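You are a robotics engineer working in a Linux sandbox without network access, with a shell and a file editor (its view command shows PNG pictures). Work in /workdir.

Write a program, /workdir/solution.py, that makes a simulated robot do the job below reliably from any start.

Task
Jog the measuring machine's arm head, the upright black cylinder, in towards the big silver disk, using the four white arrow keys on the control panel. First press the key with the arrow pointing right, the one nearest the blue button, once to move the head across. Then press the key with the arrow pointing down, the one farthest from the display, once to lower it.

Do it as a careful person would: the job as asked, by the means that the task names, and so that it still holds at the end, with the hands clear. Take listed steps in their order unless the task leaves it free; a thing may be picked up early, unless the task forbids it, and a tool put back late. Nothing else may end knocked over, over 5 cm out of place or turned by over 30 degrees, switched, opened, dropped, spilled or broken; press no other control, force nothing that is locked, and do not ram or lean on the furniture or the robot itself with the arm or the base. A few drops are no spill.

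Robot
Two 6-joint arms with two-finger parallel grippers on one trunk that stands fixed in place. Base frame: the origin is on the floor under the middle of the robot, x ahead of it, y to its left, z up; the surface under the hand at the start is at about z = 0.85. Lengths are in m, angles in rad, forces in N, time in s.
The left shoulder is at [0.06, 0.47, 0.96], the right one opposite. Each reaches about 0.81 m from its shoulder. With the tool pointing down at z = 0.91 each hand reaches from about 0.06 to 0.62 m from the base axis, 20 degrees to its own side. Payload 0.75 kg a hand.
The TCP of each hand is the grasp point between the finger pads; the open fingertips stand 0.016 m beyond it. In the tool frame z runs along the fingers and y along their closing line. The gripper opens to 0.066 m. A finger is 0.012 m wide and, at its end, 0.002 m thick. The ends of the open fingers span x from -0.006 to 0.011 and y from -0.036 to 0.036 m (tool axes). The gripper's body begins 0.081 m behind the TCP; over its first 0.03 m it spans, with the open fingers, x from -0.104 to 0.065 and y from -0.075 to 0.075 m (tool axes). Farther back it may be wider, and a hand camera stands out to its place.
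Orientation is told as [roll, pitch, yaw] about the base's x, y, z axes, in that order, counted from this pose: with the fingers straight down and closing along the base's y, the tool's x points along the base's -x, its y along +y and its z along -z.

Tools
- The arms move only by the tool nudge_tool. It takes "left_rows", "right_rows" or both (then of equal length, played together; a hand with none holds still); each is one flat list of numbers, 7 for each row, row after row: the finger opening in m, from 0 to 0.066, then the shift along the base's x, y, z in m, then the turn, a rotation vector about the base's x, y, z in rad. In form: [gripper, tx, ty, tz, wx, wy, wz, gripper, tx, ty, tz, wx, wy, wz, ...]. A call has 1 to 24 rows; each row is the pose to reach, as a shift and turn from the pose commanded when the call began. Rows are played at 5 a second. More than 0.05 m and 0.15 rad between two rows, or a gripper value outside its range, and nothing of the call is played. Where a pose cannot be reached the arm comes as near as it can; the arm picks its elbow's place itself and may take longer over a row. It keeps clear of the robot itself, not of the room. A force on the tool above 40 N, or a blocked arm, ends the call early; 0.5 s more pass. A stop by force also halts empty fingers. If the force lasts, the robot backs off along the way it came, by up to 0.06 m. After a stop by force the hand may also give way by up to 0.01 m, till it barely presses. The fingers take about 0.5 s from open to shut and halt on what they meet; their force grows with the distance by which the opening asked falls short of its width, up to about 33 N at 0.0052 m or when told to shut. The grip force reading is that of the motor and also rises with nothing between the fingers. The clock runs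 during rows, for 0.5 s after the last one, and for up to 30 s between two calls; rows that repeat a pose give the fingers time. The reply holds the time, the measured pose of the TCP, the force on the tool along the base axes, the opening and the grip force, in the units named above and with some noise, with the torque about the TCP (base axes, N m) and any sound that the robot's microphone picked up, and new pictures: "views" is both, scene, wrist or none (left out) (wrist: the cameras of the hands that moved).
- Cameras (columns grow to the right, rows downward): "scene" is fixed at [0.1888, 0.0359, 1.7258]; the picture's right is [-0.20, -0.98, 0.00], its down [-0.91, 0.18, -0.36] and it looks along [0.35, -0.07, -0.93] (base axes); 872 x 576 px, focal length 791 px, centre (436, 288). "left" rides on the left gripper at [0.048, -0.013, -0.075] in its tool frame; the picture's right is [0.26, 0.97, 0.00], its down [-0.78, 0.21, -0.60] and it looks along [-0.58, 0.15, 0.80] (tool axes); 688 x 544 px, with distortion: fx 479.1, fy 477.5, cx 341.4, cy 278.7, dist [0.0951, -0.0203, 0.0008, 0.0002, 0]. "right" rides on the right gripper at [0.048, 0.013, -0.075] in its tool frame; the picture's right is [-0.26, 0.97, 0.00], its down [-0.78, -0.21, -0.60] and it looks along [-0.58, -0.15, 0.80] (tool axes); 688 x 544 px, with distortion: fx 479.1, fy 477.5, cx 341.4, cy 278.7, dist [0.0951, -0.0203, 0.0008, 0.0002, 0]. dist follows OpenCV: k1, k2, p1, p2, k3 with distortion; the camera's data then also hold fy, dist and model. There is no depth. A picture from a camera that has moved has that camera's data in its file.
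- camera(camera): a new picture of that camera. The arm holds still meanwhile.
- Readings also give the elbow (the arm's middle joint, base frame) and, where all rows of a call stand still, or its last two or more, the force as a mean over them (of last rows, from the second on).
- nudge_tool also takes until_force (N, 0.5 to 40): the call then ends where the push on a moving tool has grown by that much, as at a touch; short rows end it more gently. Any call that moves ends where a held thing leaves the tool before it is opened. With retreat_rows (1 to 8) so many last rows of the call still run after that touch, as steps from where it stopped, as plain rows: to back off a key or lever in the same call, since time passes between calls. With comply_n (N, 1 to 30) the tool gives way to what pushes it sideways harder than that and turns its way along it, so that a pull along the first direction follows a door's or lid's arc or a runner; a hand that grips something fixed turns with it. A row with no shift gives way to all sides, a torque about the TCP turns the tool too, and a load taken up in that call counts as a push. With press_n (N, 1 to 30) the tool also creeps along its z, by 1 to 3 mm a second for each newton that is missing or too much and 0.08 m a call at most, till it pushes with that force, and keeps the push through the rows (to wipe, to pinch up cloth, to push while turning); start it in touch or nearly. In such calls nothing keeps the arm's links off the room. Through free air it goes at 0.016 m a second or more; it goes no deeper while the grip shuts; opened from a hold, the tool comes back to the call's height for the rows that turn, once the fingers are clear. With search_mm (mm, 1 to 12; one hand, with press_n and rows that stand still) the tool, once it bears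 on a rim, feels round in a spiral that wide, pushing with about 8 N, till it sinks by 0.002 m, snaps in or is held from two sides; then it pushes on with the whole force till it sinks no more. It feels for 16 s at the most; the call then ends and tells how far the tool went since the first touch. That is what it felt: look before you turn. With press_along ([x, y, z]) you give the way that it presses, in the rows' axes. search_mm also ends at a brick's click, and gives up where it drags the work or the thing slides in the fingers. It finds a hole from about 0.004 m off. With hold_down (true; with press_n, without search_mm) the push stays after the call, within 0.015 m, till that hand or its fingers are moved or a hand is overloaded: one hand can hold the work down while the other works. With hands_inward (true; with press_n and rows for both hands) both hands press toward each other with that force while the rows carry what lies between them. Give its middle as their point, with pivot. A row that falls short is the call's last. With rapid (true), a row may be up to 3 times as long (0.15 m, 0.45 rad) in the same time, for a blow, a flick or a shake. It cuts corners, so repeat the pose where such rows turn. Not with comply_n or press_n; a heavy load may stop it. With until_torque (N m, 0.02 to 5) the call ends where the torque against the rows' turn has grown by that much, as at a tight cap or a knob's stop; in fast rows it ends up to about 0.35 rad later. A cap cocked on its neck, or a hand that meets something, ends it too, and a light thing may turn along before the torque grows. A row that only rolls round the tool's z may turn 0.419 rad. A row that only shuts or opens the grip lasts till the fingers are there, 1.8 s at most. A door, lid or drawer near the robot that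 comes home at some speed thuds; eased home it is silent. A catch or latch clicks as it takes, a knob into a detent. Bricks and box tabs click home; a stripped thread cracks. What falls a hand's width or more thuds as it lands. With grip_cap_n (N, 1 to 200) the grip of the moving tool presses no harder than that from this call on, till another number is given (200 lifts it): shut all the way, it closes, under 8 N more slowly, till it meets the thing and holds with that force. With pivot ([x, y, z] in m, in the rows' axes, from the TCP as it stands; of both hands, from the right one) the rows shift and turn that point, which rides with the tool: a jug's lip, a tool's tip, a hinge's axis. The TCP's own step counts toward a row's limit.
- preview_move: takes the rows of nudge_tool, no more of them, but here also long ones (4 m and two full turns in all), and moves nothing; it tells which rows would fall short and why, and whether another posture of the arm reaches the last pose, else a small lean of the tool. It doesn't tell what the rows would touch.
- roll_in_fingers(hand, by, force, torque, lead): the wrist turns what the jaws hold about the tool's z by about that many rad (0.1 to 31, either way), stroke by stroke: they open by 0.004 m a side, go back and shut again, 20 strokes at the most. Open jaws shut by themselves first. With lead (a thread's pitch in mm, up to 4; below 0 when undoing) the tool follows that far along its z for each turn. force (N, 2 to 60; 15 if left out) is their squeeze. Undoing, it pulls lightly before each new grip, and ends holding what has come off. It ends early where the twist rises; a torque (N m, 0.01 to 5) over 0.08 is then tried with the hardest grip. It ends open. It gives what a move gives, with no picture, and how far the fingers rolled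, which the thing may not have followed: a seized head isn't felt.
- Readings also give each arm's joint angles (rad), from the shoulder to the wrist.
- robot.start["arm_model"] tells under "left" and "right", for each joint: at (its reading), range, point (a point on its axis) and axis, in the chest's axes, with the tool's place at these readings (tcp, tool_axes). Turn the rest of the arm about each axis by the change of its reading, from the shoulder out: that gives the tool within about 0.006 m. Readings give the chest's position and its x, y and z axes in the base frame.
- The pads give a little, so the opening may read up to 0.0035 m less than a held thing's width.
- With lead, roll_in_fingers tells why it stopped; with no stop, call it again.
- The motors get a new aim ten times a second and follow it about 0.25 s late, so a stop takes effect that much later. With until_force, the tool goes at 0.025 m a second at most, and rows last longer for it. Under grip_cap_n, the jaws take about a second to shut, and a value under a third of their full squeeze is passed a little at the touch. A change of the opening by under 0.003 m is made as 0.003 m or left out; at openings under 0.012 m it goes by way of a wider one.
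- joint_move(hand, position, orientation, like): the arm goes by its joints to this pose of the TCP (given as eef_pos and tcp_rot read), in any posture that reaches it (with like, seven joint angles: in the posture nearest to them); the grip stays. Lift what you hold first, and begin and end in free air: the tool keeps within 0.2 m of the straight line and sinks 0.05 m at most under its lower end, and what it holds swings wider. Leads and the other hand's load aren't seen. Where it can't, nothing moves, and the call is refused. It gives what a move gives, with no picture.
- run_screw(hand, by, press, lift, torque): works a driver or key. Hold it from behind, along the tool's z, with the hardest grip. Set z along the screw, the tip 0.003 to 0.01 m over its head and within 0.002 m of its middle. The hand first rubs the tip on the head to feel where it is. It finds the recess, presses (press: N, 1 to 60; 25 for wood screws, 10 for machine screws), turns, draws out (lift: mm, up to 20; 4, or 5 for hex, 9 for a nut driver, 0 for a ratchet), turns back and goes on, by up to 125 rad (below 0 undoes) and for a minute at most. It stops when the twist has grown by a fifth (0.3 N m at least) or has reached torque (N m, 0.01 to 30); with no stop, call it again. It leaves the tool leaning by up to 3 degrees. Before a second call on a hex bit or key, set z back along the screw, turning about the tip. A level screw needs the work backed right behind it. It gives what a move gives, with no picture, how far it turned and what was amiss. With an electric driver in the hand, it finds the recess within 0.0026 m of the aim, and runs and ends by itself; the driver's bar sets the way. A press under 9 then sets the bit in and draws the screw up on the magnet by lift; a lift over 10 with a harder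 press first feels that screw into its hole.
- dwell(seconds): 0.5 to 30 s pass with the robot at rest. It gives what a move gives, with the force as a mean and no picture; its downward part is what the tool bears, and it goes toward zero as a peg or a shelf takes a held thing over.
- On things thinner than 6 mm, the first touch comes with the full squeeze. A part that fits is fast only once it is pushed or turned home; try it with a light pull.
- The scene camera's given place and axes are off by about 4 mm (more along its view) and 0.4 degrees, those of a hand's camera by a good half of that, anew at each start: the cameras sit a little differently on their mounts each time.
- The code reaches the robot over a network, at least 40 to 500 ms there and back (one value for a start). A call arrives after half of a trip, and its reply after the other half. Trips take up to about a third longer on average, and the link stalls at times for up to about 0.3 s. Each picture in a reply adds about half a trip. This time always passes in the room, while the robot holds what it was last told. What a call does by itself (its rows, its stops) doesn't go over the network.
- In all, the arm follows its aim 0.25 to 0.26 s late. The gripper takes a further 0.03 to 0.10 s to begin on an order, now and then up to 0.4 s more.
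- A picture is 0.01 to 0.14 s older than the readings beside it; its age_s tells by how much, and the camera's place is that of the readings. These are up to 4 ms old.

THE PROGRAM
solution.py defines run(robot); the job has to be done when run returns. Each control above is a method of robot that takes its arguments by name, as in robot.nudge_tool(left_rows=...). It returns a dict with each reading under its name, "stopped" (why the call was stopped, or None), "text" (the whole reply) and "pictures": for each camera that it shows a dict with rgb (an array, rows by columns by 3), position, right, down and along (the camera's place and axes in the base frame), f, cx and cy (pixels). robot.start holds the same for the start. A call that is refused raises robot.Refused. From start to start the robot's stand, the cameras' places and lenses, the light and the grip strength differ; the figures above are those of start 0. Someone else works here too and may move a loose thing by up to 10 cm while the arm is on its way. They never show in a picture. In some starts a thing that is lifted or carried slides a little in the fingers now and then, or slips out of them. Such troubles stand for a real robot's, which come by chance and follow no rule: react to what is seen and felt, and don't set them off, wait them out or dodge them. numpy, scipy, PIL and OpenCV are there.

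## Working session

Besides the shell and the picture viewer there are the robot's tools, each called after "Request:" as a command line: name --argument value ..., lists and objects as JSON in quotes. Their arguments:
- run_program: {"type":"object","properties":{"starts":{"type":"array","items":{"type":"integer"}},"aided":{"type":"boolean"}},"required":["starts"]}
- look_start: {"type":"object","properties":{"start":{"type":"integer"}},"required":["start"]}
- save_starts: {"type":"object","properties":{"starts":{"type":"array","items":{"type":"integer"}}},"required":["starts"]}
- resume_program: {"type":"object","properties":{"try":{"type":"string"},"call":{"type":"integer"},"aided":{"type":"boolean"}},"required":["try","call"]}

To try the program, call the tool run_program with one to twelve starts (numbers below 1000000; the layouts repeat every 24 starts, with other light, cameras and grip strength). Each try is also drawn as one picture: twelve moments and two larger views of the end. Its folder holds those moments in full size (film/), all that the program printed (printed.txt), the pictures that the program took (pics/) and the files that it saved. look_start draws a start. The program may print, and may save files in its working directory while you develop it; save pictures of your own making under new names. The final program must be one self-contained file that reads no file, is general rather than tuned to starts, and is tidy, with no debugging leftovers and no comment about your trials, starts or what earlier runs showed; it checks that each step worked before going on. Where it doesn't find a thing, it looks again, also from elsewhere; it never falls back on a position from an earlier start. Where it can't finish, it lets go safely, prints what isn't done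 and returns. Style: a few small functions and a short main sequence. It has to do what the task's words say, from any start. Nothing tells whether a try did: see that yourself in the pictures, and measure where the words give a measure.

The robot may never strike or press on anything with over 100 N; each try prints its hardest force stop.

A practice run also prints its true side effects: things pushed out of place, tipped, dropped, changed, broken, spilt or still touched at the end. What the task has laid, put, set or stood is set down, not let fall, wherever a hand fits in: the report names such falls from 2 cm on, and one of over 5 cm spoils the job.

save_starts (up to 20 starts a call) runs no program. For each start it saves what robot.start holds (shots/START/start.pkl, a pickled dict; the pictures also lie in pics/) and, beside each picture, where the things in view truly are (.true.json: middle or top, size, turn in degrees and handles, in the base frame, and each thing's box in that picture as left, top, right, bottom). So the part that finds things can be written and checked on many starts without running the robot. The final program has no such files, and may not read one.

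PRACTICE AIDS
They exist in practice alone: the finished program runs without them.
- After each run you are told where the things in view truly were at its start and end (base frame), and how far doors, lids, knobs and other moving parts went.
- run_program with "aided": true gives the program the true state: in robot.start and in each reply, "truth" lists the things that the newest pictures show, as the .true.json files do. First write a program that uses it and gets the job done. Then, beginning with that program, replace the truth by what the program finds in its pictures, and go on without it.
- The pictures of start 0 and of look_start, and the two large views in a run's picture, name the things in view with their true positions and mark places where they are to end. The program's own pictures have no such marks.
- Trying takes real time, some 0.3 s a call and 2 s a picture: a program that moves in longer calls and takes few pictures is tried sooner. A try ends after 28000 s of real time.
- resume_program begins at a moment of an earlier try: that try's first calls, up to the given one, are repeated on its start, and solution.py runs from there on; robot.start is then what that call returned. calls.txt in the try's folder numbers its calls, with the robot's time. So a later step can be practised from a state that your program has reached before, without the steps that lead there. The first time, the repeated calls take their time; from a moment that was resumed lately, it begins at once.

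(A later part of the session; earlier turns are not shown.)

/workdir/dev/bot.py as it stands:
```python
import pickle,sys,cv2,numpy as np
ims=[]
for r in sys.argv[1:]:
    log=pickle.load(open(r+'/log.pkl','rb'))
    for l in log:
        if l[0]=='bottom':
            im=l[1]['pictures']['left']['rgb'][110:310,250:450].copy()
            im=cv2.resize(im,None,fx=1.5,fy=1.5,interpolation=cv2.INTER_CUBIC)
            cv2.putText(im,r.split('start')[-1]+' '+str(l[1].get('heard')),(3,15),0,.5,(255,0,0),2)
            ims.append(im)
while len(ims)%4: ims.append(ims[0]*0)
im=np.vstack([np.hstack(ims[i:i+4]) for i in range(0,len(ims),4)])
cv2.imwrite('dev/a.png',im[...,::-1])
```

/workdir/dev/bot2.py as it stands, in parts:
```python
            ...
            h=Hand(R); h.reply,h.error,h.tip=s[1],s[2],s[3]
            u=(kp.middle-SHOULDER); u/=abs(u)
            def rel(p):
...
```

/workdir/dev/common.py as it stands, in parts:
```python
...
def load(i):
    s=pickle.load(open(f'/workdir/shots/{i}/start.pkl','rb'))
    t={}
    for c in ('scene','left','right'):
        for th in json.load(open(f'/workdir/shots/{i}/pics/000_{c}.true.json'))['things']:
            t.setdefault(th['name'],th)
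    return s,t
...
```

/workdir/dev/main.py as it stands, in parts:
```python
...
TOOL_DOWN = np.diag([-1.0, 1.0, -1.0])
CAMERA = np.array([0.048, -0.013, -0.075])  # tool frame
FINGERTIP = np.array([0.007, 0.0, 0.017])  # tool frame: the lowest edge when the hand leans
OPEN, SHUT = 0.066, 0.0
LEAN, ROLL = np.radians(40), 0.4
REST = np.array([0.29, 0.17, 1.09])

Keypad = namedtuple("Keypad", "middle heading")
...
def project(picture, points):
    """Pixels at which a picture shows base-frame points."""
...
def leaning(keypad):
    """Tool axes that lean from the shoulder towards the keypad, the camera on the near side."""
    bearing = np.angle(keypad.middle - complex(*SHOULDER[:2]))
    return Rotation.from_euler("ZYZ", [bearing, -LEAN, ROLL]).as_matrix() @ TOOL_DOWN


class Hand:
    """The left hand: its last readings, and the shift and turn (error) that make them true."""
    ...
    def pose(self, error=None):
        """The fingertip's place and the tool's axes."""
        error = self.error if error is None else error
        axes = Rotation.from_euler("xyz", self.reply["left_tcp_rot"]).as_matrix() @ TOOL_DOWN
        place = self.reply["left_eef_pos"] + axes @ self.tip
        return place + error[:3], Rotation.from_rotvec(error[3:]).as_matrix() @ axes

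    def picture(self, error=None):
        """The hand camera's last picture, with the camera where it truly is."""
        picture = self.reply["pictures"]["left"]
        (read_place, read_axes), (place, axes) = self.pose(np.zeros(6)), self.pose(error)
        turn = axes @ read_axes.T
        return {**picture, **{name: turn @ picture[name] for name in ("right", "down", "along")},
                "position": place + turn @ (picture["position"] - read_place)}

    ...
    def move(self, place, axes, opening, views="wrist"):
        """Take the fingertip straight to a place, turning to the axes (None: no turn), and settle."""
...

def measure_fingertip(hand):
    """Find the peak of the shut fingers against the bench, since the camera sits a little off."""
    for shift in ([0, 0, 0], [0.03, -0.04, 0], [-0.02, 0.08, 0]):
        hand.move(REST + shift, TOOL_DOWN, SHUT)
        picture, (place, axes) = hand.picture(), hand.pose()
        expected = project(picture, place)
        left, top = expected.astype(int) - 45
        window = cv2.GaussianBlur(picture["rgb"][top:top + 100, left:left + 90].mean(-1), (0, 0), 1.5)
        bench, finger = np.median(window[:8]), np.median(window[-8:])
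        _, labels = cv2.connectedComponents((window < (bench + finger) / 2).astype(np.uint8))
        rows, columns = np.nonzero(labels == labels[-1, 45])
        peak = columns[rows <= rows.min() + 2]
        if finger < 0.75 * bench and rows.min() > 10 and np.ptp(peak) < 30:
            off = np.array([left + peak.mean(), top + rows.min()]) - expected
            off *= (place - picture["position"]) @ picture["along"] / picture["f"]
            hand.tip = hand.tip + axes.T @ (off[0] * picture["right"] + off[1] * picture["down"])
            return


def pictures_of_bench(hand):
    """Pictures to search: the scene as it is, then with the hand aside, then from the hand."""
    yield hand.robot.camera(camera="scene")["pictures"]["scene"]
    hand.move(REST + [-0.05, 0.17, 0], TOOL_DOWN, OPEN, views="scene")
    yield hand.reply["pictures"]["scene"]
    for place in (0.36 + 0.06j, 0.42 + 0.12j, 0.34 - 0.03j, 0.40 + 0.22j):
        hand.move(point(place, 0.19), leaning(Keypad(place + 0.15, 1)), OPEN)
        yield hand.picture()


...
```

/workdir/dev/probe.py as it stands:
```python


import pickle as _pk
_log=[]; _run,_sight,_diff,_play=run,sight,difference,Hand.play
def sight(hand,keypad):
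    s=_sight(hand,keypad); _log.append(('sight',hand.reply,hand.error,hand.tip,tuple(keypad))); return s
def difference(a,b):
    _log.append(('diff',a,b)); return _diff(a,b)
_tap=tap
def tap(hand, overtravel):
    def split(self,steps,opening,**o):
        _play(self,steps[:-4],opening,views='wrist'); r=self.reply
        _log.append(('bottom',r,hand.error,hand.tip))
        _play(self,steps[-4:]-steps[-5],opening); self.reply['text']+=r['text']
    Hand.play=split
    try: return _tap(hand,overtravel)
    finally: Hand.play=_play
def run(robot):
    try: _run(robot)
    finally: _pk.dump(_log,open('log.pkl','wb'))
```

```bash
cd /workdir; python dev/bot.py runs/015_start{3,40,23,4,55,2}; sed -i 's/(kp.middle-SHOULDER)/(kp.middle-complex(*SHOULDER[:2]))/; s/,off,l/,l/' dev/bot2.py; python dev/bot2.py runs/015_start{3,40,23,4,55,2}
```

```text
_start3 right aim [ 0.7  0.8 19. ] bottom [-0.3  0.8 -0.5] turn 1.1 ray z -0.51 click
_start3 down aim [ 0.2  0.6 19.7] bottom [-1.   1.7 -0. ] turn 1.4 ray z -0.49 click
start40 right aim [-1.3  0.1 10.9] bottom [ 0.  -0.5 -0.4] turn 0.4 ray z -0.5 click
start40 down aim [-0.9 -0.2 20. ] bottom [-1.9 -1.5 -1.1] turn 1.3 ray z -0.47 click
start23 right aim [ 0.6 -0.4 19.2] bottom [-1.5  0.8 -7. ] turn 1.9 ray z -0.53 click
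start23 down aim [ 0.2 -0.3 19.4] bottom [-1.4  1.  -7. ] turn 2.3 ray z -0.56 click
_start4 right aim [-1.1  0.6 19.4] bottom [-3.2  2.9 -5.8] turn 1.8 ray z -0.54 click
_start4 down aim [ 0.6  0.5 20.4] bottom [-1.6  1.5 -5.7] turn 2.0 ray z -0.51 click
start55 right aim [-1.6  0.   8.1] bottom [ 0.5 -0.8 -3.6] turn 0.3 ray z -0.51 click
start55 down aim [-0.1 -0.1 18.2] bottom [-2.2 -0.6 -3.5] turn 1.9 ray z -0.51 click
_start2 right aim [ 0.1 -0.2 18.7] bottom [-1.6 -0.  -1.7] turn 1.3 ray z -0.52 click
_start2 down aim [-0.4  1.3 19.9] bottom [-2.   2.1 -1.5] turn 1.7 ray z -0.52 click
```

View /workdir/dev/a.png

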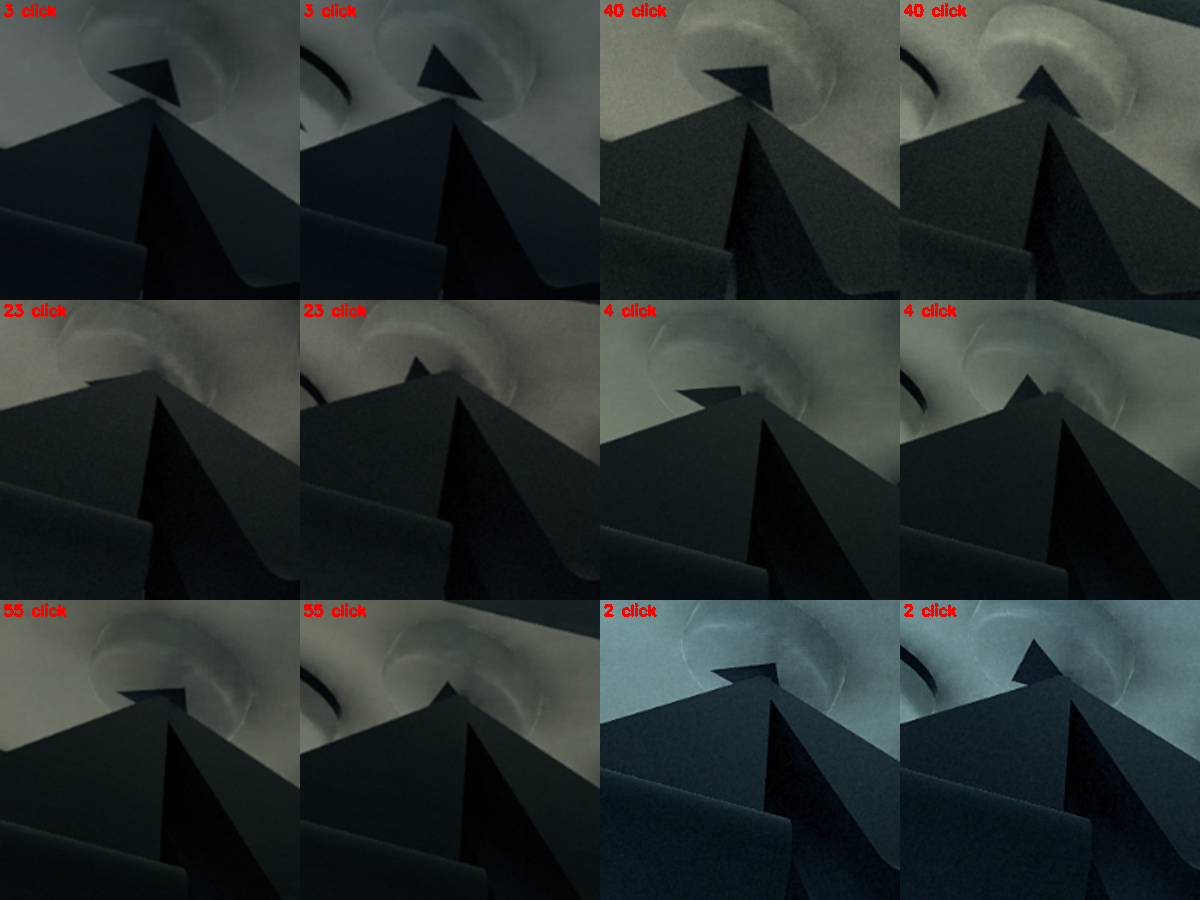

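```bash
cd /workdir; cat dev/common.py; python - <<'E'
import sys,cv2,numpy as np
sys.path.insert(0,'dev')
from common import load
from main import *
ims=[]
for i in (3,23,40,4):
    s=load(i); s=s[0] if isinstance(s,tuple) else s
    pic=s['pictures']['left']; im=pic['rgb'].copy()
    axes=Rotation.from_euler("xyz", s["left_tcp_rot"]).as_matrix() @ TOOL_DOWN
    for y in(-.034,0,.034):
        p=project(pic,s['left_eef_pos']+axes@(FINGERTIP+[0,y,0])); print(i,p.round(1),s['left_opening'],pic['f'])
        cv2.drawMarker(im,tuple(int(x) for x in p),(255,0,0),cv2.MARKER_CROSS,9,1)
    ims.append(im[40:400])
cv2.imwrite('dev/a.png',np.vstack([np.hstack(ims[:2]),np.hstack(ims[2:])])[...,::-1])
E
```

```text
import pickle, json, numpy as np, cv2
def load(i):
    s=pickle.load(open(f'/workdir/shots/{i}/start.pkl','rb'))
    t={}
    for c in ('scene','left','right'):
        for th in json.load(open(f'/workdir/shots/{i}/pics/000_{c}.true.json'))['things']:
            t.setdefault(th['name'],th)
    return s,t
def proj(p,X):
    d=np.asarray(X,float)-p['position']
    x,y,z=d@p['right'],d@p['down'],d@p['along']
    x,y=x/z,y/z
    if 'dist' in p:
        k1,k2,p1,p2,k3=p['dist']; r2=x*x+y*y
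        rad=1+k1*r2+k2*r2*r2+k3*r2**3
        x,y=x*rad+2*p1*x*y+p2*(r2+2*x*x), y*rad+p1*(r2+2*y*y)+2*p2*x*y
    return np.array([p['f']*x+p['cx'],p.get('fy',p['f'])*y+p['cy']])
3 [184.1 139.8] 0.0661 479.1
3 [351.8 182. ] 0.0661 479.1
3 [502.3 218.1] 0.0661 479.1
23 [175.6 139.1] 0.066 479.1
23 [344.3 181.9] 0.066 479.1
23 [495.6 218.5] 0.066 479.1
40 [187.2 138.8] 0.0659 479.1
40 [355.9 181.7] 0.0659 479.1
40 [507.6 218.4] 0.0659 479.1
4 [173.5 135.1] 0.066 479.1
4 [343.2 177.9] 0.066 479.1
4 [494.9 214.3] 0.066 479.1
```

View /workdir/dev/a.png

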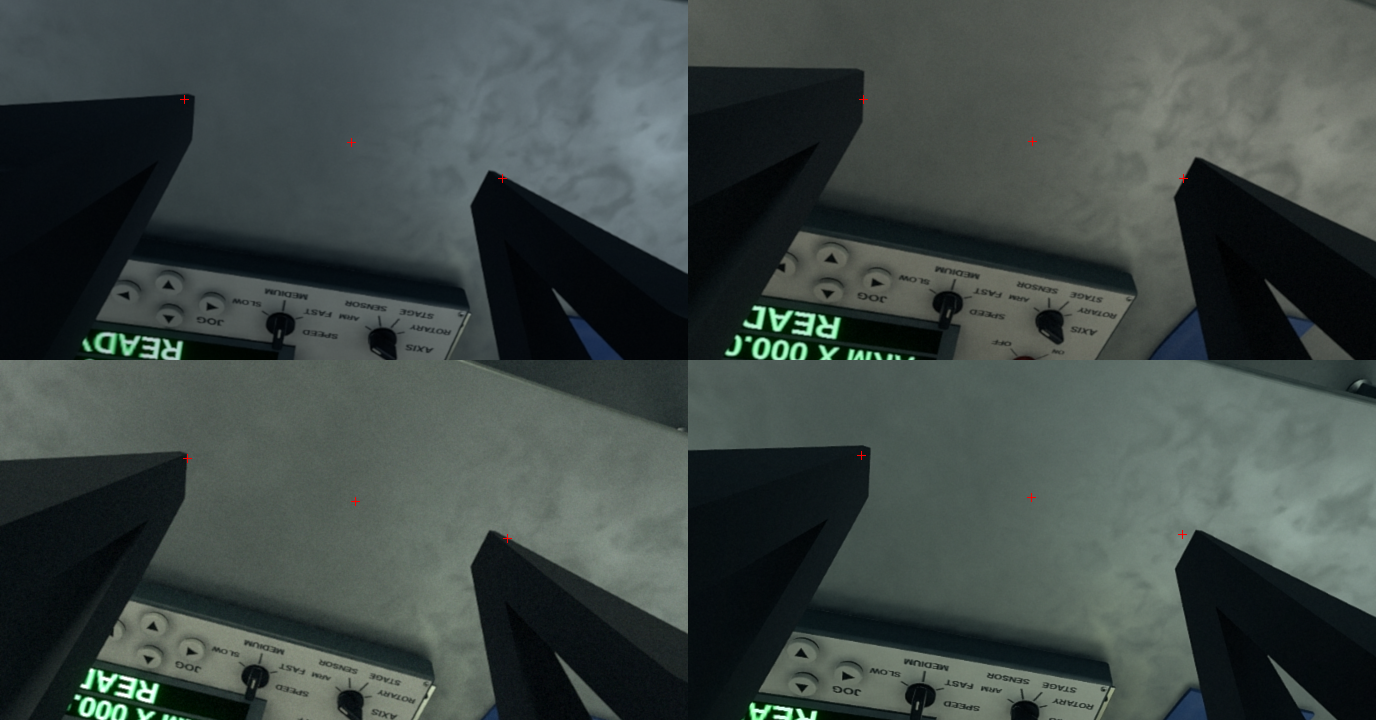

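```bash
cd /workdir; python - <<'E'
p='/workdir/dev/main.py'
s=open(p).read()
old=s[s.index('def measure_fingertip(hand):'):s.index('def pictures_of_bench(hand):')]
new='''def finger_corner(picture, near, direction):
    """The pixel of the dark finger near a pixel that lies farthest in a direction."""
    left, top = np.maximum(near.astype(int) - 60, 0)
    window = cv2.GaussianBlur(cv2.cvtColor(picture["rgb"], cv2.COLOR_RGB2GRAY), (0, 0), 1.0)[top:top + 130, left:left + 120]
    dark = cv2.threshold(window, 0, 1, cv2.THRESH_BINARY_INV | cv2.THRESH_OTSU)[1]
    _, labels, stats, _ = cv2.connectedComponentsWithStats(dark)
    pixels = np.argwhere(labels == 1 + stats[1:, cv2.CC_STAT_AREA].argmax())[:, ::-1] + [left, top]
    reach = pixels @ direction
    return pixels[reach > reach.max() - 1].mean(0)


def measure_fingertip(hand):
    """Place the fingertip by the open fingers' corners, since the camera sits a little off."""
    for shift in ([0, 0, 0], [0.03, -0.04, 0], [-0.02, 0.08, 0], [-0.04, 0, -0.04]):
        hand.move(REST + shift, TOOL_DOWN, OPEN)
        picture, (place, axes) = hand.picture(), hand.pose()
        corners = place + np.outer([-0.5, 0.5], hand.reply["left_opening"] * axes[:, 1])
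        seen = [finger_corner(picture, near, direction)
                for near, direction in zip(project(picture, corners), ([0.8, -0.6], [-0.6, -0.8]))]
        fit = least_squares(lambda off: (project(picture, corners + axes @ off) - seen).ravel(), np.zeros(3))
        if np.linalg.norm(fit.fun) < 4 and np.linalg.norm(fit.x) < 0.018:
            hand.tip = hand.tip + fit.x
            return


'''
open(p,'w').write(s.replace(old,new))
E
cat > dev/tiptest.py <<'E'
import sys,cv2,numpy as np,pickle
sys.path.insert(0,'dev')
from common import load
import main
from main import *
Hand.move=lambda *a,**k:None
H={2:-2.05,3:-.9,4:-5.35,7:-1.85,15:-3.6,17:-2.85,23:-6.35,31:-3.0,40:-.7,55:-3.45}
ray=(FINGERTIP-CAMERA)/np.linalg.norm(FINGERTIP-CAMERA)
_ls=main.least_squares; last=[]
def ls(*a,**k):
    f=_ls(*a,**k); last[:]=[f]; return f
main.least_squares=ls
_fc=main.finger_corner; crops=[]
def fc(p,n,d):
    c=_fc(p,n,d); im=np.clip(p['rgb']*2.,0,255).astype(np.uint8); x,y=np.round(c).astype(int); im[y,x]=(255,0,0)
    crops.append(cv2.resize(im[y-12:y+18,x-15:x+15],None,fx=2,fy=2,interpolation=cv2.INTER_NEAREST)); return c
main.finger_corner=fc
A=[];allc=[]
for i in range(80):
    class R: start=load(i)[0]
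    crops.clear(); h=Hand(R); measure_fingertip(h); f=last[0]; allc+=crops[:2]
    A.append(np.r_[f.x*1e3,f.x@ray*1e3,np.linalg.norm(f.fun)])
    if i in H:
        old=[l for l in pickle.load(open(f'runs/010_start{i}/log.pkl','rb')) if l[0]=='tip'][0][2]
        d=(h.tip-old)*1e3; ax=leaning(Keypad(.55+.04j,1))
        print(i,A[-1].round(1),'new-old',d.round(1),'bottom h would be',round(H[i]+(ax@d)[2],1))
A=np.array(A); print(A.mean(0).round(1),A.std(0).round(1),A.min(0).round(1),A.max(0).round(1), np.linalg.norm(A[:,:3],axis=1).max())
cv2.imwrite('dev/a.png',np.vstack([np.hstack(allc[i:i+20]) for i in range(0,160,20)])[...,::-1])
E
python dev/tiptest.py
```

```text
2 [ 2.4  0.7  0.2 -0.7  0.6] new-old [ 0.1  0.2 -1.3] bottom h would be -1.2
3 [-1.2 -0.4  4.8  4.8  1.4] new-old [-2.2  1.   3.8] bottom h would be -2.8
4 [ 3.3  1.1 -4.  -4.8  1. ] new-old [ 1.5 -0.3 -5.1] bottom h would be -2.3
7 [ 0.9 -1.9 -0.8 -1.4  1.1] new-old [ 0.8  0.1 -1.3] bottom h would be -1.3
15 [ 3.7 -0.5 -1.  -2.5  0.5] new-old [ 1.   0.2 -3. ] bottom h would be -1.9
17 [ 2.2 -1.7 -0.5 -1.6  1.6] new-old [ 0.9 -0.3 -1.7] bottom h would be -2.1
23 [ 6.5 -0.6 -3.4 -5.8  1.6] new-old [ 2.5 -0.1 -6.3] bottom h would be -3.0
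31 [-2.4  2.  -3.7 -2.2  0.4] new-old [ 0.2  0.2 -1.5] bottom h would be -2.0
40 [-0.6 -2.1  3.1  2.7  1.1] new-old [-1.1  0.6  2.2] bottom h would be -1.9
55 [ 2.   2.  -2.1 -2.5  0.9] new-old [ 0.9 -0.1 -2.5] bottom h would be -2.1
[ 0.5  0.7 -0.1 -0.2  3.1] [4.3 3.2 5.3 6.7 7.7] [-19.   -4.9  -5.3  -6.7   0. ] [ 6.7 12.  26.9 33.5 37.8] 34.84080342952776
```

View /workdir/dev/a.png

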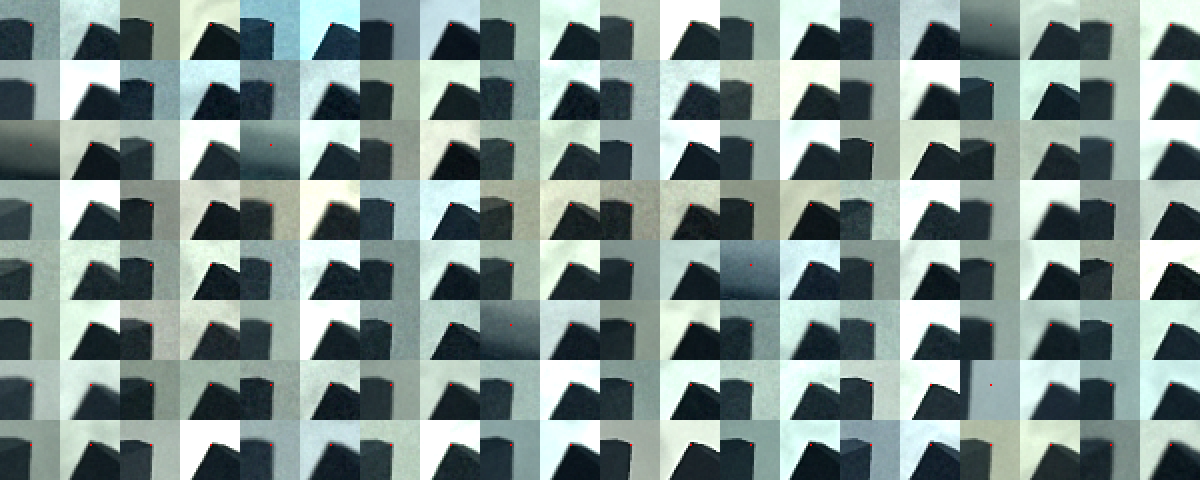

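```bash
cd /workdir; cat >> dev/tiptest.py <<'E'
bad=[i for i in range(80) if A[i,4]>2.5]
for i in bad: s,t=load(i); print(i,A[i].round(1),s['left_eef_pos'],t['jog right key']['centre'])
g=np.delete(A,bad,0); print('good',g.mean(0).round(1),g.std(0).round(1),g.max(0).round(1),np.linalg.norm(g[:,:3],axis=1).max())
P=np.array([load(i)[0]['left_eef_pos'] for i in range(80)]); print(P.min(0),P.max(0))
ims=[load(i)[0]['pictures']['left']['rgb'][:330] for i in bad[:6]]+[[l for l in pickle.load(open(f'runs/010_start{i}/log.pkl','rb')) if l[0]=='tip'][0][1]['pictures']['left']['rgb'][:330] for i in(2,3,23)]
cv2.imwrite('dev/a.png',cv2.resize(np.vstack([np.hstack(ims[i:i+3]) for i in(0,3,6)])[...,::-1],None,fx=.55,fy=.55,interpolation=cv2.INTER_AREA))
E
python dev/tiptest.py | tail -9
```

```text
8 [-12.6  12.   15.1  20.3  34.3] [0.3123, 0.1689, 1.1465] [0.522, 0.028, 0.885]
20 [-19.   11.3  26.9  33.5  37.8] [0.3056, 0.1793, 1.1372] [0.522, 0.028, 0.885]
22 [-11.2  11.3  16.4  20.8  32.6] [0.3068, 0.1782, 1.1442] [0.522, 0.028, 0.885]
29 [ 1.8  1.4 -4.7 -4.8  3. ] [0.2644, 0.1213, 1.1132] [0.522, 0.028, 0.885]
46 [-11.4  11.4  13.9  18.6  30.4] [0.3126, 0.1671, 1.1138] [0.522, 0.028, 0.885]
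54 [-11.6  11.4  16.1  20.7  28.3] [0.3155, 0.1619, 1.1138] [0.522, -0.022, 0.885]
68 [-1.1  3.   2.   2.6  6.7] [0.3142, 0.164, 1.1134] [0.522, 0.028, 0.885]
good [ 1.4 -0.  -1.3 -1.7  1.1] [2.4 1.7 2.4 2.8 0.5] [6.7 4.4 4.8 4.8 2.3] 8.5726182250341
[0.2588 0.0852 1.1124] [0.3156 0.1971 1.1526]
```

View /workdir/dev/a.png

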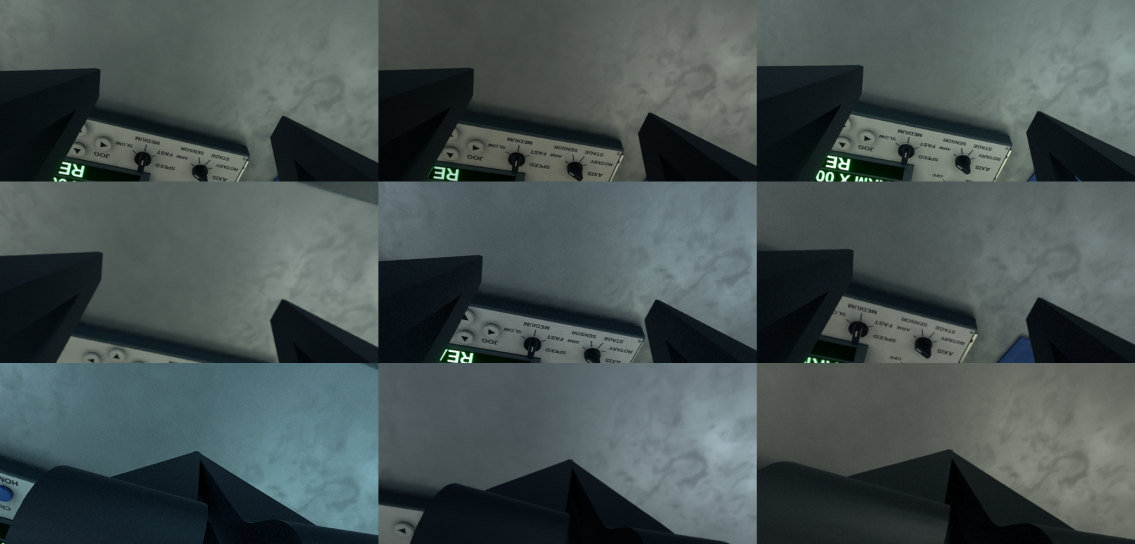

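```bash
cd /workdir; python - <<'E'
p='/workdir/dev/main.py'
s=open(p).read()
s=s.replace('''    window = cv2.GaussianBlur(cv2.cvtColor(picture["rgb"], cv2.COLOR_RGB2GRAY), (0, 0), 1.0)[top:top + 130, left:left + 120]
    dark = cv2.threshold(window, 0, 1, cv2.THRESH_BINARY_INV | cv2.THRESH_OTSU)[1]
''','''    window = cv2.cvtColor(picture["rgb"][top:top + 110, left:left + 120], cv2.COLOR_RGB2GRAY)
    dark = cv2.threshold(cv2.GaussianBlur(window, (0, 0), 1.0), 0, 1, cv2.THRESH_BINARY_INV | cv2.THRESH_OTSU)[1]
''')
s=s.replace('([0, 0, 0], [0.03, -0.04, 0], [-0.02, 0.08, 0], [-0.04, 0, -0.04])','([0, 0, 0], [-0.02, 0, -0.04], [0, 0.07, 0], [0.03, -0.04, -0.06])')
s=s.replace('REST = np.array([0.29, 0.17, 1.09])','REST = np.array([0.28, 0.17, 1.09])')
s=s.replace('FINGERTIP = np.array([0.007, 0.0, 0.017])','FINGERTIP = np.array([0.008, 0.0, 0.016])')
open(p,'w').write(s)
E
sed -i '/^ims=\[load/,$d' dev/tiptest.py; python dev/tiptest.py | tail -6
sed -i 's/^_log=\[\]; _run/_mf=measure_fingertip\ndef measure_fingertip(hand):\n    _mf(hand); _log.append(("tip",hand.reply,hand.tip))\n_log=[]; _run/' dev/probe.py
cat dev/main.py dev/probe.py > solution.py
```

```text
55 [ 1.   2.  -1.1 -1.1  0.3] new-old [ 1.  -0.1 -2.4] bottom h would be -2.2
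[ 0.4  0.1 -0.2 -0.3  1.3] [2.5 1.9 2.6 3.1 2.9] [-8.4 -4.9 -4.2 -5.4  0. ] [ 5.7  7.   9.1 12.5 26.5] 14.242871294370278
29 [ 0.8  1.4 -3.7 -3.4  3. ] [0.2644, 0.1213, 1.1132] [0.522, 0.028, 0.885]
54 [-8.4  7.   9.1 12.5 26.5] [0.3155, 0.1619, 1.1138] [0.522, -0.022, 0.885]
good [ 0.5 -0.  -0.3 -0.4  1. ] [2.3 1.7 2.3 2.7 0.5] [5.7 4.4 5.8 6.1 2.3] 7.471125862213706
[0.2588 0.0852 1.1124] [0.3156 0.1971 1.1526]
```

Request:
run_program --starts '[3,23,4,20,29,68]' --aided true

```text
start 3: the program ran to its end; ended at 40 s after 20 calls; force stops 0; side effects: none; picture: runs/016_start3/film.png
truly, at the start (base frame, m): jog right key middle [0.522, -0.022, 0.885], slid to -0.0 (shut 0.0, open 0.002); jog down key middle [0.504, 0.014, 0.885], slid to -0.0 (shut 0.0, open 0.002); jog left key middle [0.522, 0.05, 0.885], slid to -0.0 (shut 0.0, open 0.002); speed dial middle [0.537, 0.112, 0.89], turned to 60.0 degrees (shut 0.0, open 120.0); zero key middle [0.518, -0.135, 0.885], slid to -0.0 (shut 0.0, open 0.002); axis dial middle [0.537, 0.208, 0.89], turned to 0.0 degrees (shut 0.0, open 120.0); home key middle [0.518, -0.085, 0.885], slid to -0.0 (shut 0.0, open 0.002); measure key middle [0.518, -0.185, 0.885], slid to -0.0 (shut 0.0, open 0.002); jog up key middle [0.543, 0.014, 0.885], slid to -0.0 (shut 0.0, open 0.002); scan key middle [0.518, -0.235, 0.885], slid to -0.0 (shut 0.0, open 0.002); mains switch middle [0.607, 0.205, 0.89], turned to 90.0 degrees (shut 0.0, open 90.0); emergency stop middle [0.597, -0.228, 0.905], slid to -0.0 (shut 0.0, open 0.006)
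truly, at the end (base frame, m): jog right key middle [0.522, -0.022, 0.885], slid to -0.0 (shut 0.0, open 0.002); jog down key middle [0.504, 0.014, 0.885], slid to -0.0 (shut 0.0, open 0.002); axis dial middle [0.537, 0.208, 0.89], turned to 0.0 degrees (shut 0.0, open 120.0); speed dial middle [0.537, 0.112, 0.89], turned to 60.0 degrees (shut 0.0, open 120.0); jog left key middle [0.522, 0.05, 0.885], slid to -0.0 (shut 0.0, open 0.002); scan key middle [0.518, -0.235, 0.885], slid to -0.0 (shut 0.0, open 0.002); jog up key middle [0.543, 0.014, 0.885], slid to -0.0 (shut 0.0, open 0.002); measure key middle [0.518, -0.185, 0.885], slid to -0.0 (shut 0.0, open 0.002); zero key middle [0.518, -0.135, 0.885], slid to -0.0 (shut 0.0, open 0.002); alumina sample middle [0.527, -0.389, 0.859], turned -90.0 degrees; home key middle [0.518, -0.085, 0.885], slid to -0.0 (shut 0.0, open 0.002); emergency stop middle [0.597, -0.228, 0.905], slid to -0.0 (shut 0.0, open 0.006); graphite sample middle [0.527, -0.451, 0.86], turned -90.0 degrees; sample tray middle [0.558, -0.42, 0.854], turned -90.0 degrees; steel sample middle [0.589, -0.358, 0.858], turned -90.0 degrees
truly, parts that move: jog right key slides from 0 (shut) to 2 (open) mm: -0 at the start, -0 to 2.5 on the way, -0 at the end; jog down key slides from 0 (shut) to 2 (open) mm: -0 at the start, -0 to 2.5 on the way, -0 at the end; jog left key slides from 0 (shut) to 2 (open) mm: -0 at the start, -0 to -0 on the way, -0 at the end; speed dial turns from 0 (shut) to 120 (open) degrees: 60 at the start, 60 to 60 on the way, 60 at the end; zero key slides from 0 (shut) to 2 (open) mm: -0 at the start, -0 to -0 on the way, -0 at the end; axis dial turns from 0 (shut) to 120 (open) degrees: 0 at the start, 0 to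 0 on the way, 0 at the end; home key slides from 0 (shut) to 2 (open) mm: -0 at the start, -0 to -0 on the way, -0 at the end; measure key slides from 0 (shut) to 2 (open) mm: -0 at the start, -0 to -0 on the way, -0 at the end
Pressed the right key (clicks heard: 1); the X counter moved.
Pressed the down key (clicks heard: 1); the Z counter moved.

start 23: the program ran to its end; ended at 36 s after 20 calls; force stops 0; side effects: none; picture: runs/016_start23/film.png
truly, at the start (base frame, m): jog right key middle [0.522, 0.028, 0.885], slid to -0.0 (shut 0.0, open 0.002); jog down key middle [0.504, 0.064, 0.885], slid to -0.0 (shut 0.0, open 0.002); zero key middle [0.518, -0.085, 0.885], slid to -0.0 (shut 0.0, open 0.002); measure key middle [0.518, -0.135, 0.885], slid to -0.0 (shut 0.0, open 0.002); home key middle [0.518, -0.035, 0.885], slid to -0.0 (shut 0.0, open 0.002); jog left key middle [0.522, 0.1, 0.885], slid to -0.0 (shut 0.0, open 0.002); scan key middle [0.518, -0.185, 0.885], slid to -0.0 (shut 0.0, open 0.002); speed dial middle [0.537, 0.162, 0.89], turned to 60.0 degrees (shut 0.0, open 120.0); jog up key middle [0.543, 0.064, 0.885], slid to -0.0 (shut 0.0, open 0.002); axis dial middle [0.537, 0.258, 0.89], turned to 0.0 degrees (shut 0.0, open 120.0); emergency stop middle [0.597, -0.178, 0.905], slid to -0.0 (shut 0.0, open 0.006); mains switch middle [0.607, 0.255, 0.89], turned to 90.0 degrees (shut 0.0, open 90.0); alumina sample middle [0.527, -0.339, 0.859], turned -90.0 degrees
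truly, at the end (base frame, m): jog right key middle [0.522, 0.028, 0.885], slid to -0.0 (shut 0.0, open 0.002); jog down key middle [0.504, 0.064, 0.885], slid to -0.0 (shut 0.0, open 0.002); speed dial middle [0.537, 0.162, 0.89], turned to 60.0 degrees (shut 0.0, open 120.0); jog left key middle [0.522, 0.1, 0.885], slid to -0.0 (shut 0.0, open 0.002); axis dial middle [0.537, 0.258, 0.89], turned to 0.0 degrees (shut 0.0, open 120.0); scan key middle [0.518, -0.185, 0.885], slid to -0.0 (shut 0.0, open 0.002); alumina sample middle [0.527, -0.339, 0.859], turned -90.0 degrees; jog up key middle [0.543, 0.064, 0.885], slid to -0.0 (shut 0.0, open 0.002); graphite sample middle [0.527, -0.401, 0.86], turned -90.0 degrees; measure key middle [0.518, -0.135, 0.885], slid to -0.0 (shut 0.0, open 0.002); sample tray middle [0.558, -0.37, 0.854], turned -90.0 degrees; home key middle [0.518, -0.035, 0.885], slid to -0.0 (shut 0.0, open 0.002); zero key middle [0.518, -0.085, 0.885], slid to -0.0 (shut 0.0, open 0.002); mains switch middle [0.607, 0.255, 0.89], turned to 90.0 degrees (shut 0.0, open 90.0); emergency stop middle [0.597, -0.178, 0.905], slid to -0.0 (shut 0.0, open 0.006); steel sample middle [0.589, -0.308, 0.858], turned -90.0 degrees
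truly, parts that move: jog right key slides from 0 (shut) to 2 (open) mm: -0 at the start, -0 to 2.5 on the way, -0 at the end; jog down key slides from 0 (shut) to 2 (open) mm: -0 at the start, -0 to 2.5 on the way, -0 at the end; zero key slides from 0 (shut) to 2 (open) mm: -0 at the start, -0 to -0 on the way, -0 at the end; measure key slides from 0 (shut) to 2 (open) mm: -0 at the start, -0 to -0 on the way, -0 at the end; home key slides from 0 (shut) to 2 (open) mm: -0 at the start, -0 to -0 on the way, -0 at the end; jog left key slides from 0 (shut) to 2 (open) mm: -0 at the start, -0 to -0 on the way, -0 at the end; scan key slides from 0 (shut) to 2 (open) mm: -0 at the start, -0 to -0 on the way, -0 at the end; speed dial turns from 0 (shut) to 120 (open) degrees: 60 at the start, 60 to 60 on the way, 60 at the end
Pressed the right key (clicks heard: 1); the X counter moved.
Pressed the down key (clicks heard: 1); the Z counter moved.

start 4: the program ran to its end; ended at 37 s after 21 calls; force stops 0; side effects: none; picture: runs/016_start4/film.png
truly, at the start (base frame, m): jog right key middle [0.572, 0.028, 0.885], slid to -0.0 (shut 0.0, open 0.002); jog down key middle [0.554, 0.064, 0.885], slid to -0.0 (shut 0.0, open 0.002); speed dial middle [0.587, 0.162, 0.89], turned to 60.0 degrees (shut 0.0, open 120.0); jog left key middle [0.572, 0.1, 0.885], slid to -0.0 (shut 0.0, open 0.002); axis dial middle [0.587, 0.258, 0.89], turned to 0.0 degrees (shut 0.0, open 120.0); zero key middle [0.568, -0.085, 0.885], slid to -0.0 (shut 0.0, open 0.002); measure key middle [0.568, -0.135, 0.885], slid to -0.0 (shut 0.0, open 0.002); home key middle [0.568, -0.035, 0.885], slid to -0.0 (shut 0.0, open 0.002); scan key middle [0.568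, -0.185, 0.885], slid to -0.0 (shut 0.0, open 0.002); jog up key middle [0.593, 0.064, 0.885], slid to -0.0 (shut 0.0, open 0.002); mains switch middle [0.657, 0.255, 0.89], turned to 90.0 degrees (shut 0.0, open 90.0); emergency stop middle [0.647, -0.178, 0.905], slid to -0.0 (shut 0.0, open 0.006)
truly, at the end (base frame, m): jog right key middle [0.572, 0.028, 0.885], slid to -0.0 (shut 0.0, open 0.002); jog down key middle [0.554, 0.064, 0.885], slid to -0.0 (shut 0.0, open 0.002); jog left key middle [0.572, 0.1, 0.885], slid to -0.0 (shut 0.0, open 0.002); speed dial middle [0.587, 0.162, 0.89], turned to 60.0 degrees (shut 0.0, open 120.0); axis dial middle [0.587, 0.258, 0.89], turned to 0.0 degrees (shut 0.0, open 120.0); jog up key middle [0.593, 0.064, 0.885], slid to -0.0 (shut 0.0, open 0.002); scan key middle [0.568, -0.185, 0.885], slid to -0.0 (shut 0.0, open 0.002); alumina sample middle [0.577, -0.339, 0.859], turned -90.0 degrees; home key middle [0.568, -0.035, 0.885], slid to -0.0 (shut 0.0, open 0.002); measure key middle [0.568, -0.135, 0.885], slid to -0.0 (shut 0.0, open 0.002); graphite sample middle [0.577, -0.401, 0.86], turned -90.0 degrees; zero key middle [0.568, -0.085, 0.885], slid to -0.0 (shut 0.0, open 0.002); sample tray middle [0.608, -0.37, 0.854], turned -90.0 degrees; mains switch middle [0.657, 0.255, 0.89], turned to 90.0 degrees (shut 0.0, open 90.0)
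truly, parts that move: jog right key slides from 0 (shut) to 2 (open) mm: -0 at the start, -0 to 2.5 on the way, -0 at the end; jog down key slides from 0 (shut) to 2 (open) mm: -0 at the start, -0 to 2.5 on the way, -0 at the end; speed dial turns from 0 (shut) to 120 (open) degrees: 60 at the start, 60 to 60 on the way, 60 at the end; jog left key slides from 0 (shut) to 2 (open) mm: -0 at the start, -0 to -0 on the way, -0 at the end; axis dial turns from 0 (shut) to 120 (open) degrees: 0 at the start, 0 to 0 on the way, 0 at the end; zero key slides from 0 (shut) to 2 (open) mm: -0 at the start, -0 to -0 on the way, -0 at the end; measure key slides from 0 (shut) to 2 (open) mm: -0 at the start, -0 to -0 on the way, -0 at the end; home key slides from 0 (shut) to 2 (open) mm: -0 at the start, -0 to -0 on the way, -0 at the end
Pressed the right key (clicks heard: 1); the X counter moved.
Pressed the down key (clicks heard: 1); the Z counter moved.

start 20: the program ran to its end; ended at 38 s after 20 calls; force stops 0; side effects: none; picture: runs/016_start20/film.png
truly, at the start (base frame, m): jog right key middle [0.522, 0.028, 0.885], slid to -0.0 (shut 0.0, open 0.002); jog down key middle [0.504, 0.064, 0.885], slid to -0.0 (shut 0.0, open 0.002); zero key middle [0.518, -0.085, 0.885], slid to -0.0 (shut 0.0, open 0.002); home key middle [0.518, -0.035, 0.885], slid to -0.0 (shut 0.0, open 0.002); measure key middle [0.518, -0.135, 0.885], slid to -0.0 (shut 0.0, open 0.002); speed dial middle [0.537, 0.162, 0.89], turned to 60.0 degrees (shut 0.0, open 120.0); jog left key middle [0.522, 0.1, 0.885], slid to -0.0 (shut 0.0, open 0.002); scan key middle [0.518, -0.185, 0.885], slid to -0.0 (shut 0.0, open 0.002); axis dial middle [0.537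, 0.258, 0.89], turned to 0.0 degrees (shut 0.0, open 120.0); jog up key middle [0.543, 0.064, 0.885], slid to -0.0 (shut 0.0, open 0.002); emergency stop middle [0.597, -0.178, 0.905], slid to -0.0 (shut 0.0, open 0.006); mains switch middle [0.607, 0.255, 0.89], turned to 90.0 degrees (shut 0.0, open 90.0)
truly, at the end (base frame, m): jog right key middle [0.522, 0.028, 0.885], slid to -0.0 (shut 0.0, open 0.002); jog down key middle [0.504, 0.064, 0.885], slid to -0.0 (shut 0.0, open 0.002); speed dial middle [0.537, 0.162, 0.89], turned to 60.0 degrees (shut 0.0, open 120.0); jog left key middle [0.522, 0.1, 0.885], slid to -0.0 (shut 0.0, open 0.002); axis dial middle [0.537, 0.258, 0.89], turned to 0.0 degrees (shut 0.0, open 120.0); scan key middle [0.518, -0.185, 0.885], slid to -0.0 (shut 0.0, open 0.002); alumina sample middle [0.527, -0.339, 0.859], turned -90.0 degrees; jog up key middle [0.543, 0.064, 0.885], slid to -0.0 (shut 0.0, open 0.002); graphite sample middle [0.527, -0.401, 0.86], turned -90.0 degrees; measure key middle [0.518, -0.135, 0.885], slid to -0.0 (shut 0.0, open 0.002); sample tray middle [0.558, -0.37, 0.854], turned -90.0 degrees; home key middle [0.518, -0.035, 0.885], slid to -0.0 (shut 0.0, open 0.002); zero key middle [0.518, -0.085, 0.885], slid to -0.0 (shut 0.0, open 0.002); emergency stop middle [0.597, -0.178, 0.905], slid to -0.0 (shut 0.0, open 0.006); mains switch middle [0.607, 0.255, 0.89], turned to 90.0 degrees (shut 0.0, open 90.0); steel sample middle [0.589, -0.308, 0.858], turned -90.0 degrees
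truly, parts that move: jog right key slides from 0 (shut) to 2 (open) mm: -0 at the start, -0 to 2.5 on the way, -0 at the end; jog down key slides from 0 (shut) to 2 (open) mm: -0 at the start, -0 to 2.5 on the way, -0 at the end; zero key slides from 0 (shut) to 2 (open) mm: -0 at the start, -0 to -0 on the way, -0 at the end; home key slides from 0 (shut) to 2 (open) mm: -0 at the start, -0 to -0 on the way, -0 at the end; measure key slides from 0 (shut) to 2 (open) mm: -0 at the start, -0 to -0 on the way, -0 at the end; speed dial turns from 0 (shut) to 120 (open) degrees: 60 at the start, 60 to 60 on the way, 60 at the end; jog left key slides from 0 (shut) to 2 (open) mm: -0 at the start, -0 to -0 on the way, -0 at the end; scan key slides from 0 (shut) to 2 (open) mm: -0 at the start, -0 to -0 on the way, -0 at the end
Pressed the right key (clicks heard: 1); the X counter moved.
Pressed the down key (clicks heard: 1); the Z counter moved.

start 29: the program ran to its end; ended at 40 s after 20 calls; force stops 0; side effects: none; picture: runs/016_start29/film.png
truly, at the start (base frame, m): jog right key middle [0.522, 0.028, 0.885], slid to -0.0 (shut 0.0, open 0.002); jog down key middle [0.504, 0.064, 0.885], slid to -0.0 (shut 0.0, open 0.002); zero key middle [0.518, -0.085, 0.885], slid to -0.0 (shut 0.0, open 0.002); measure key middle [0.518, -0.135, 0.885], slid to -0.0 (shut 0.0, open 0.002); jog left key middle [0.522, 0.1, 0.885], slid to -0.0 (shut 0.0, open 0.002); home key middle [0.518, -0.035, 0.885], slid to -0.0 (shut 0.0, open 0.002); scan key middle [0.518, -0.185, 0.885], slid to -0.0 (shut 0.0, open 0.002); speed dial middle [0.537, 0.162, 0.89], turned to 60.0 degrees (shut 0.0, open 120.0); jog up key middle [0.543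, 0.064, 0.885], slid to -0.0 (shut 0.0, open 0.002); axis dial middle [0.537, 0.258, 0.89], turned to 0.0 degrees (shut 0.0, open 120.0); emergency stop middle [0.597, -0.178, 0.905], slid to -0.0 (shut 0.0, open 0.006); mains switch middle [0.607, 0.255, 0.89], turned to 90.0 degrees (shut 0.0, open 90.0); alumina sample middle [0.527, -0.339, 0.859], turned -90.0 degrees
truly, at the end (base frame, m): jog right key middle [0.522, 0.028, 0.885], slid to -0.0 (shut 0.0, open 0.002); jog down key middle [0.504, 0.064, 0.885], slid to -0.0 (shut 0.0, open 0.002); speed dial middle [0.537, 0.162, 0.89], turned to 60.0 degrees (shut 0.0, open 120.0); jog left key middle [0.522, 0.1, 0.885], slid to -0.0 (shut 0.0, open 0.002); axis dial middle [0.537, 0.258, 0.89], turned to 0.0 degrees (shut 0.0, open 120.0); jog up key middle [0.543, 0.064, 0.885], slid to -0.0 (shut 0.0, open 0.002); scan key middle [0.518, -0.185, 0.885], slid to -0.0 (shut 0.0, open 0.002); alumina sample middle [0.527, -0.339, 0.859], turned -90.0 degrees; measure key middle [0.518, -0.135, 0.885], slid to -0.0 (shut 0.0, open 0.002); graphite sample middle [0.527, -0.401, 0.86], turned -90.0 degrees; home key middle [0.518, -0.035, 0.885], slid to -0.0 (shut 0.0, open 0.002); mains switch middle [0.607, 0.255, 0.89], turned to 90.0 degrees (shut 0.0, open 90.0); sample tray middle [0.558, -0.37, 0.854], turned -90.0 degrees; zero key middle [0.518, -0.085, 0.885], slid to -0.0 (shut 0.0, open 0.002); emergency stop middle [0.597, -0.178, 0.905], slid to -0.0 (shut 0.0, open 0.006); steel sample middle [0.589, -0.308, 0.858], turned -90.0 degrees
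truly, parts that move: jog right key slides from 0 (shut) to 2 (open) mm: -0 at the start, -0 to 2.5 on the way, -0 at the end; jog down key slides from 0 (shut) to 2 (open) mm: -0 at the start, -0 to 2.5 on the way, -0 at the end; zero key slides from 0 (shut) to 2 (open) mm: -0 at the start, -0 to -0 on the way, -0 at the end; measure key slides from 0 (shut) to 2 (open) mm: -0 at the start, -0 to -0 on the way, -0 at the end; jog left key slides from 0 (shut) to 2 (open) mm: -0 at the start, -0 to -0 on the way, -0 at the end; home key slides from 0 (shut) to 2 (open) mm: -0 at the start, -0 to -0 on the way, -0 at the end; scan key slides from 0 (shut) to 2 (open) mm: -0 at the start, -0 to -0 on the way, -0 at the end; speed dial turns from 0 (shut) to 120 (open) degrees: 60 at the start, 60 to 60 on the way, 60 at the end
Pressed the right key (clicks heard: 1); the X counter moved.
Pressed the down key (clicks heard: 1); the Z counter moved.

start 68: the program ran to its end; ended at 36 s after 20 calls; force stops 0; side effects: none; picture: runs/016_start68/film.png
truly, at the start (base frame, m): jog right key middle [0.522, 0.028, 0.885], slid to -0.0 (shut 0.0, open 0.002); jog down key middle [0.504, 0.064, 0.885], slid to -0.0 (shut 0.0, open 0.002); jog left key middle [0.522, 0.1, 0.885], slid to -0.0 (shut 0.0, open 0.002); speed dial middle [0.537, 0.162, 0.89], turned to 60.0 degrees (shut 0.0, open 120.0); axis dial middle [0.537, 0.258, 0.89], turned to 0.0 degrees (shut 0.0, open 120.0); jog up key middle [0.543, 0.064, 0.885], slid to -0.0 (shut 0.0, open 0.002); measure key middle [0.518, -0.135, 0.885], slid to -0.0 (shut 0.0, open 0.002); zero key middle [0.518, -0.085, 0.885], slid to -0.0 (shut 0.0, open 0.002); scan key middle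 [0.518, -0.185, 0.885], slid to -0.0 (shut 0.0, open 0.002); home key middle [0.518, -0.035, 0.885], slid to -0.0 (shut 0.0, open 0.002); mains switch middle [0.607, 0.255, 0.89], turned to 90.0 degrees (shut 0.0, open 90.0); emergency stop middle [0.597, -0.178, 0.905], slid to -0.0 (shut 0.0, open 0.006); alumina sample middle [0.527, -0.339, 0.859], turned -90.0 degrees
truly, at the end (base frame, m): jog right key middle [0.522, 0.028, 0.885], slid to -0.0 (shut 0.0, open 0.002); jog down key middle [0.504, 0.064, 0.885], slid to -0.0 (shut 0.0, open 0.002); speed dial middle [0.537, 0.162, 0.89], turned to 60.0 degrees (shut 0.0, open 120.0); jog left key middle [0.522, 0.1, 0.885], slid to -0.0 (shut 0.0, open 0.002); scan key middle [0.518, -0.185, 0.885], slid to -0.0 (shut 0.0, open 0.002); jog up key middle [0.543, 0.064, 0.885], slid to -0.0 (shut 0.0, open 0.002); alumina sample middle [0.527, -0.339, 0.859], turned -90.0 degrees; graphite sample middle [0.527, -0.401, 0.86], turned -90.0 degrees; measure key middle [0.518, -0.135, 0.885], slid to -0.0 (shut 0.0, open 0.002); home key middle [0.518, -0.035, 0.885], slid to -0.0 (shut 0.0, open 0.002); sample tray middle [0.558, -0.37, 0.854], turned -90.0 degrees; zero key middle [0.518, -0.085, 0.885], slid to -0.0 (shut 0.0, open 0.002); emergency stop middle [0.597, -0.178, 0.905], slid to -0.0 (shut 0.0, open 0.006); steel sample middle [0.589, -0.308, 0.858], turned -90.0 degrees; brass sample middle [0.589, -0.37, 0.859], turned -90.0 degrees; copper sample middle [0.589, -0.432, 0.858], turned -90.0 degrees
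truly, parts that move: jog right key slides from 0 (shut) to 2 (open) mm: -0 at the start, -0 to 2.5 on the way, -0 at the end; jog down key slides from 0 (shut) to 2 (open) mm: -0 at the start, -0 to 2.5 on the way, -0 at the end; jog left key slides from 0 (shut) to 2 (open) mm: -0 at the start, -0 to -0 on the way, -0 at the end; speed dial turns from 0 (shut) to 120 (open) degrees: 60 at the start, 60 to 60 on the way, 60 at the end; axis dial turns from 0 (shut) to 120 (open) degrees: 0 at the start, 0 to 0 on the way, 0 at the end; jog up key slides from 0 (shut) to 2 (open) mm: -0 at the start, -0 to -0 on the way, -0 at the end; measure key slides from 0 (shut) to 2 (open) mm: -0 at the start, -0 to -0 on the way, -0 at the end; zero key slides from 0 (shut) to 2 (open) mm: -0 at the start, -0 to -0 on the way, -0 at the end
Pressed the right key (clicks heard: 1); the X counter moved.
Pressed the down key (clicks heard: 1); the Z counter moved.
```

```bash
cd /workdir; python dev/bot.py runs/016_start{3,23,4,20,29,68}; python dev/bot2.py runs/016_start{3,23,4,20,29,68}
```

```text
_start3 right aim [ 0.9  0.5 17.5] bottom [-0.   1.5 -2.6] turn 1.1 ray z -0.51 click
_start3 down aim [-0.3  0.8 18.7] bottom [-1.6  2.  -2.2] turn 1.4 ray z -0.49 click
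start23 right aim [ 1.   0.6 19.3] bottom [-0.4  1.1 -3.2] turn 1.5 ray z -0.53 click
start23 down aim [ 0.1 -0.4 20.1] bottom [-1.3  0.2 -3.3] turn 2.1 ray z -0.53 click
_start4 right aim [-1.   1.4 12.3] bottom [-0.   0.2 -3.5] turn 0.5 ray z -0.52 click
_start4 down aim [ 0.3  0.8 20.6] bottom [-1.4  1.6 -3.5] turn 1.9 ray z -0.51 click
start20 right aim [ 0.3 -0.3 19. ] bottom [-1.3  0.2 -2. ] turn 1.5 ray z -0.5 click
start20 down aim [ 0.4  0.4 20.6] bottom [-1.3  0.1 -2.1] turn 2.0 ray z -0.51 click
start29 right aim [ 1.2  0.9 19.3] bottom [ 0.   1.2 -1.3] turn 1.6 ray z -0.5 click
start29 down aim [ 0.6  0.6 20.3] bottom [-2.   2.7 -1.3] turn 1.9 ray z -0.51 click
start68 right aim [ 0.3  0.6 19.7] bottom [-0.2  1.2 -2.8] turn 1.7 ray z -0.5 click
start68 down aim [ 0.2 -0.  19.2] bottom [-1.4 -0.7 -2.7] turn 1.6 ray z -0.51 click
```

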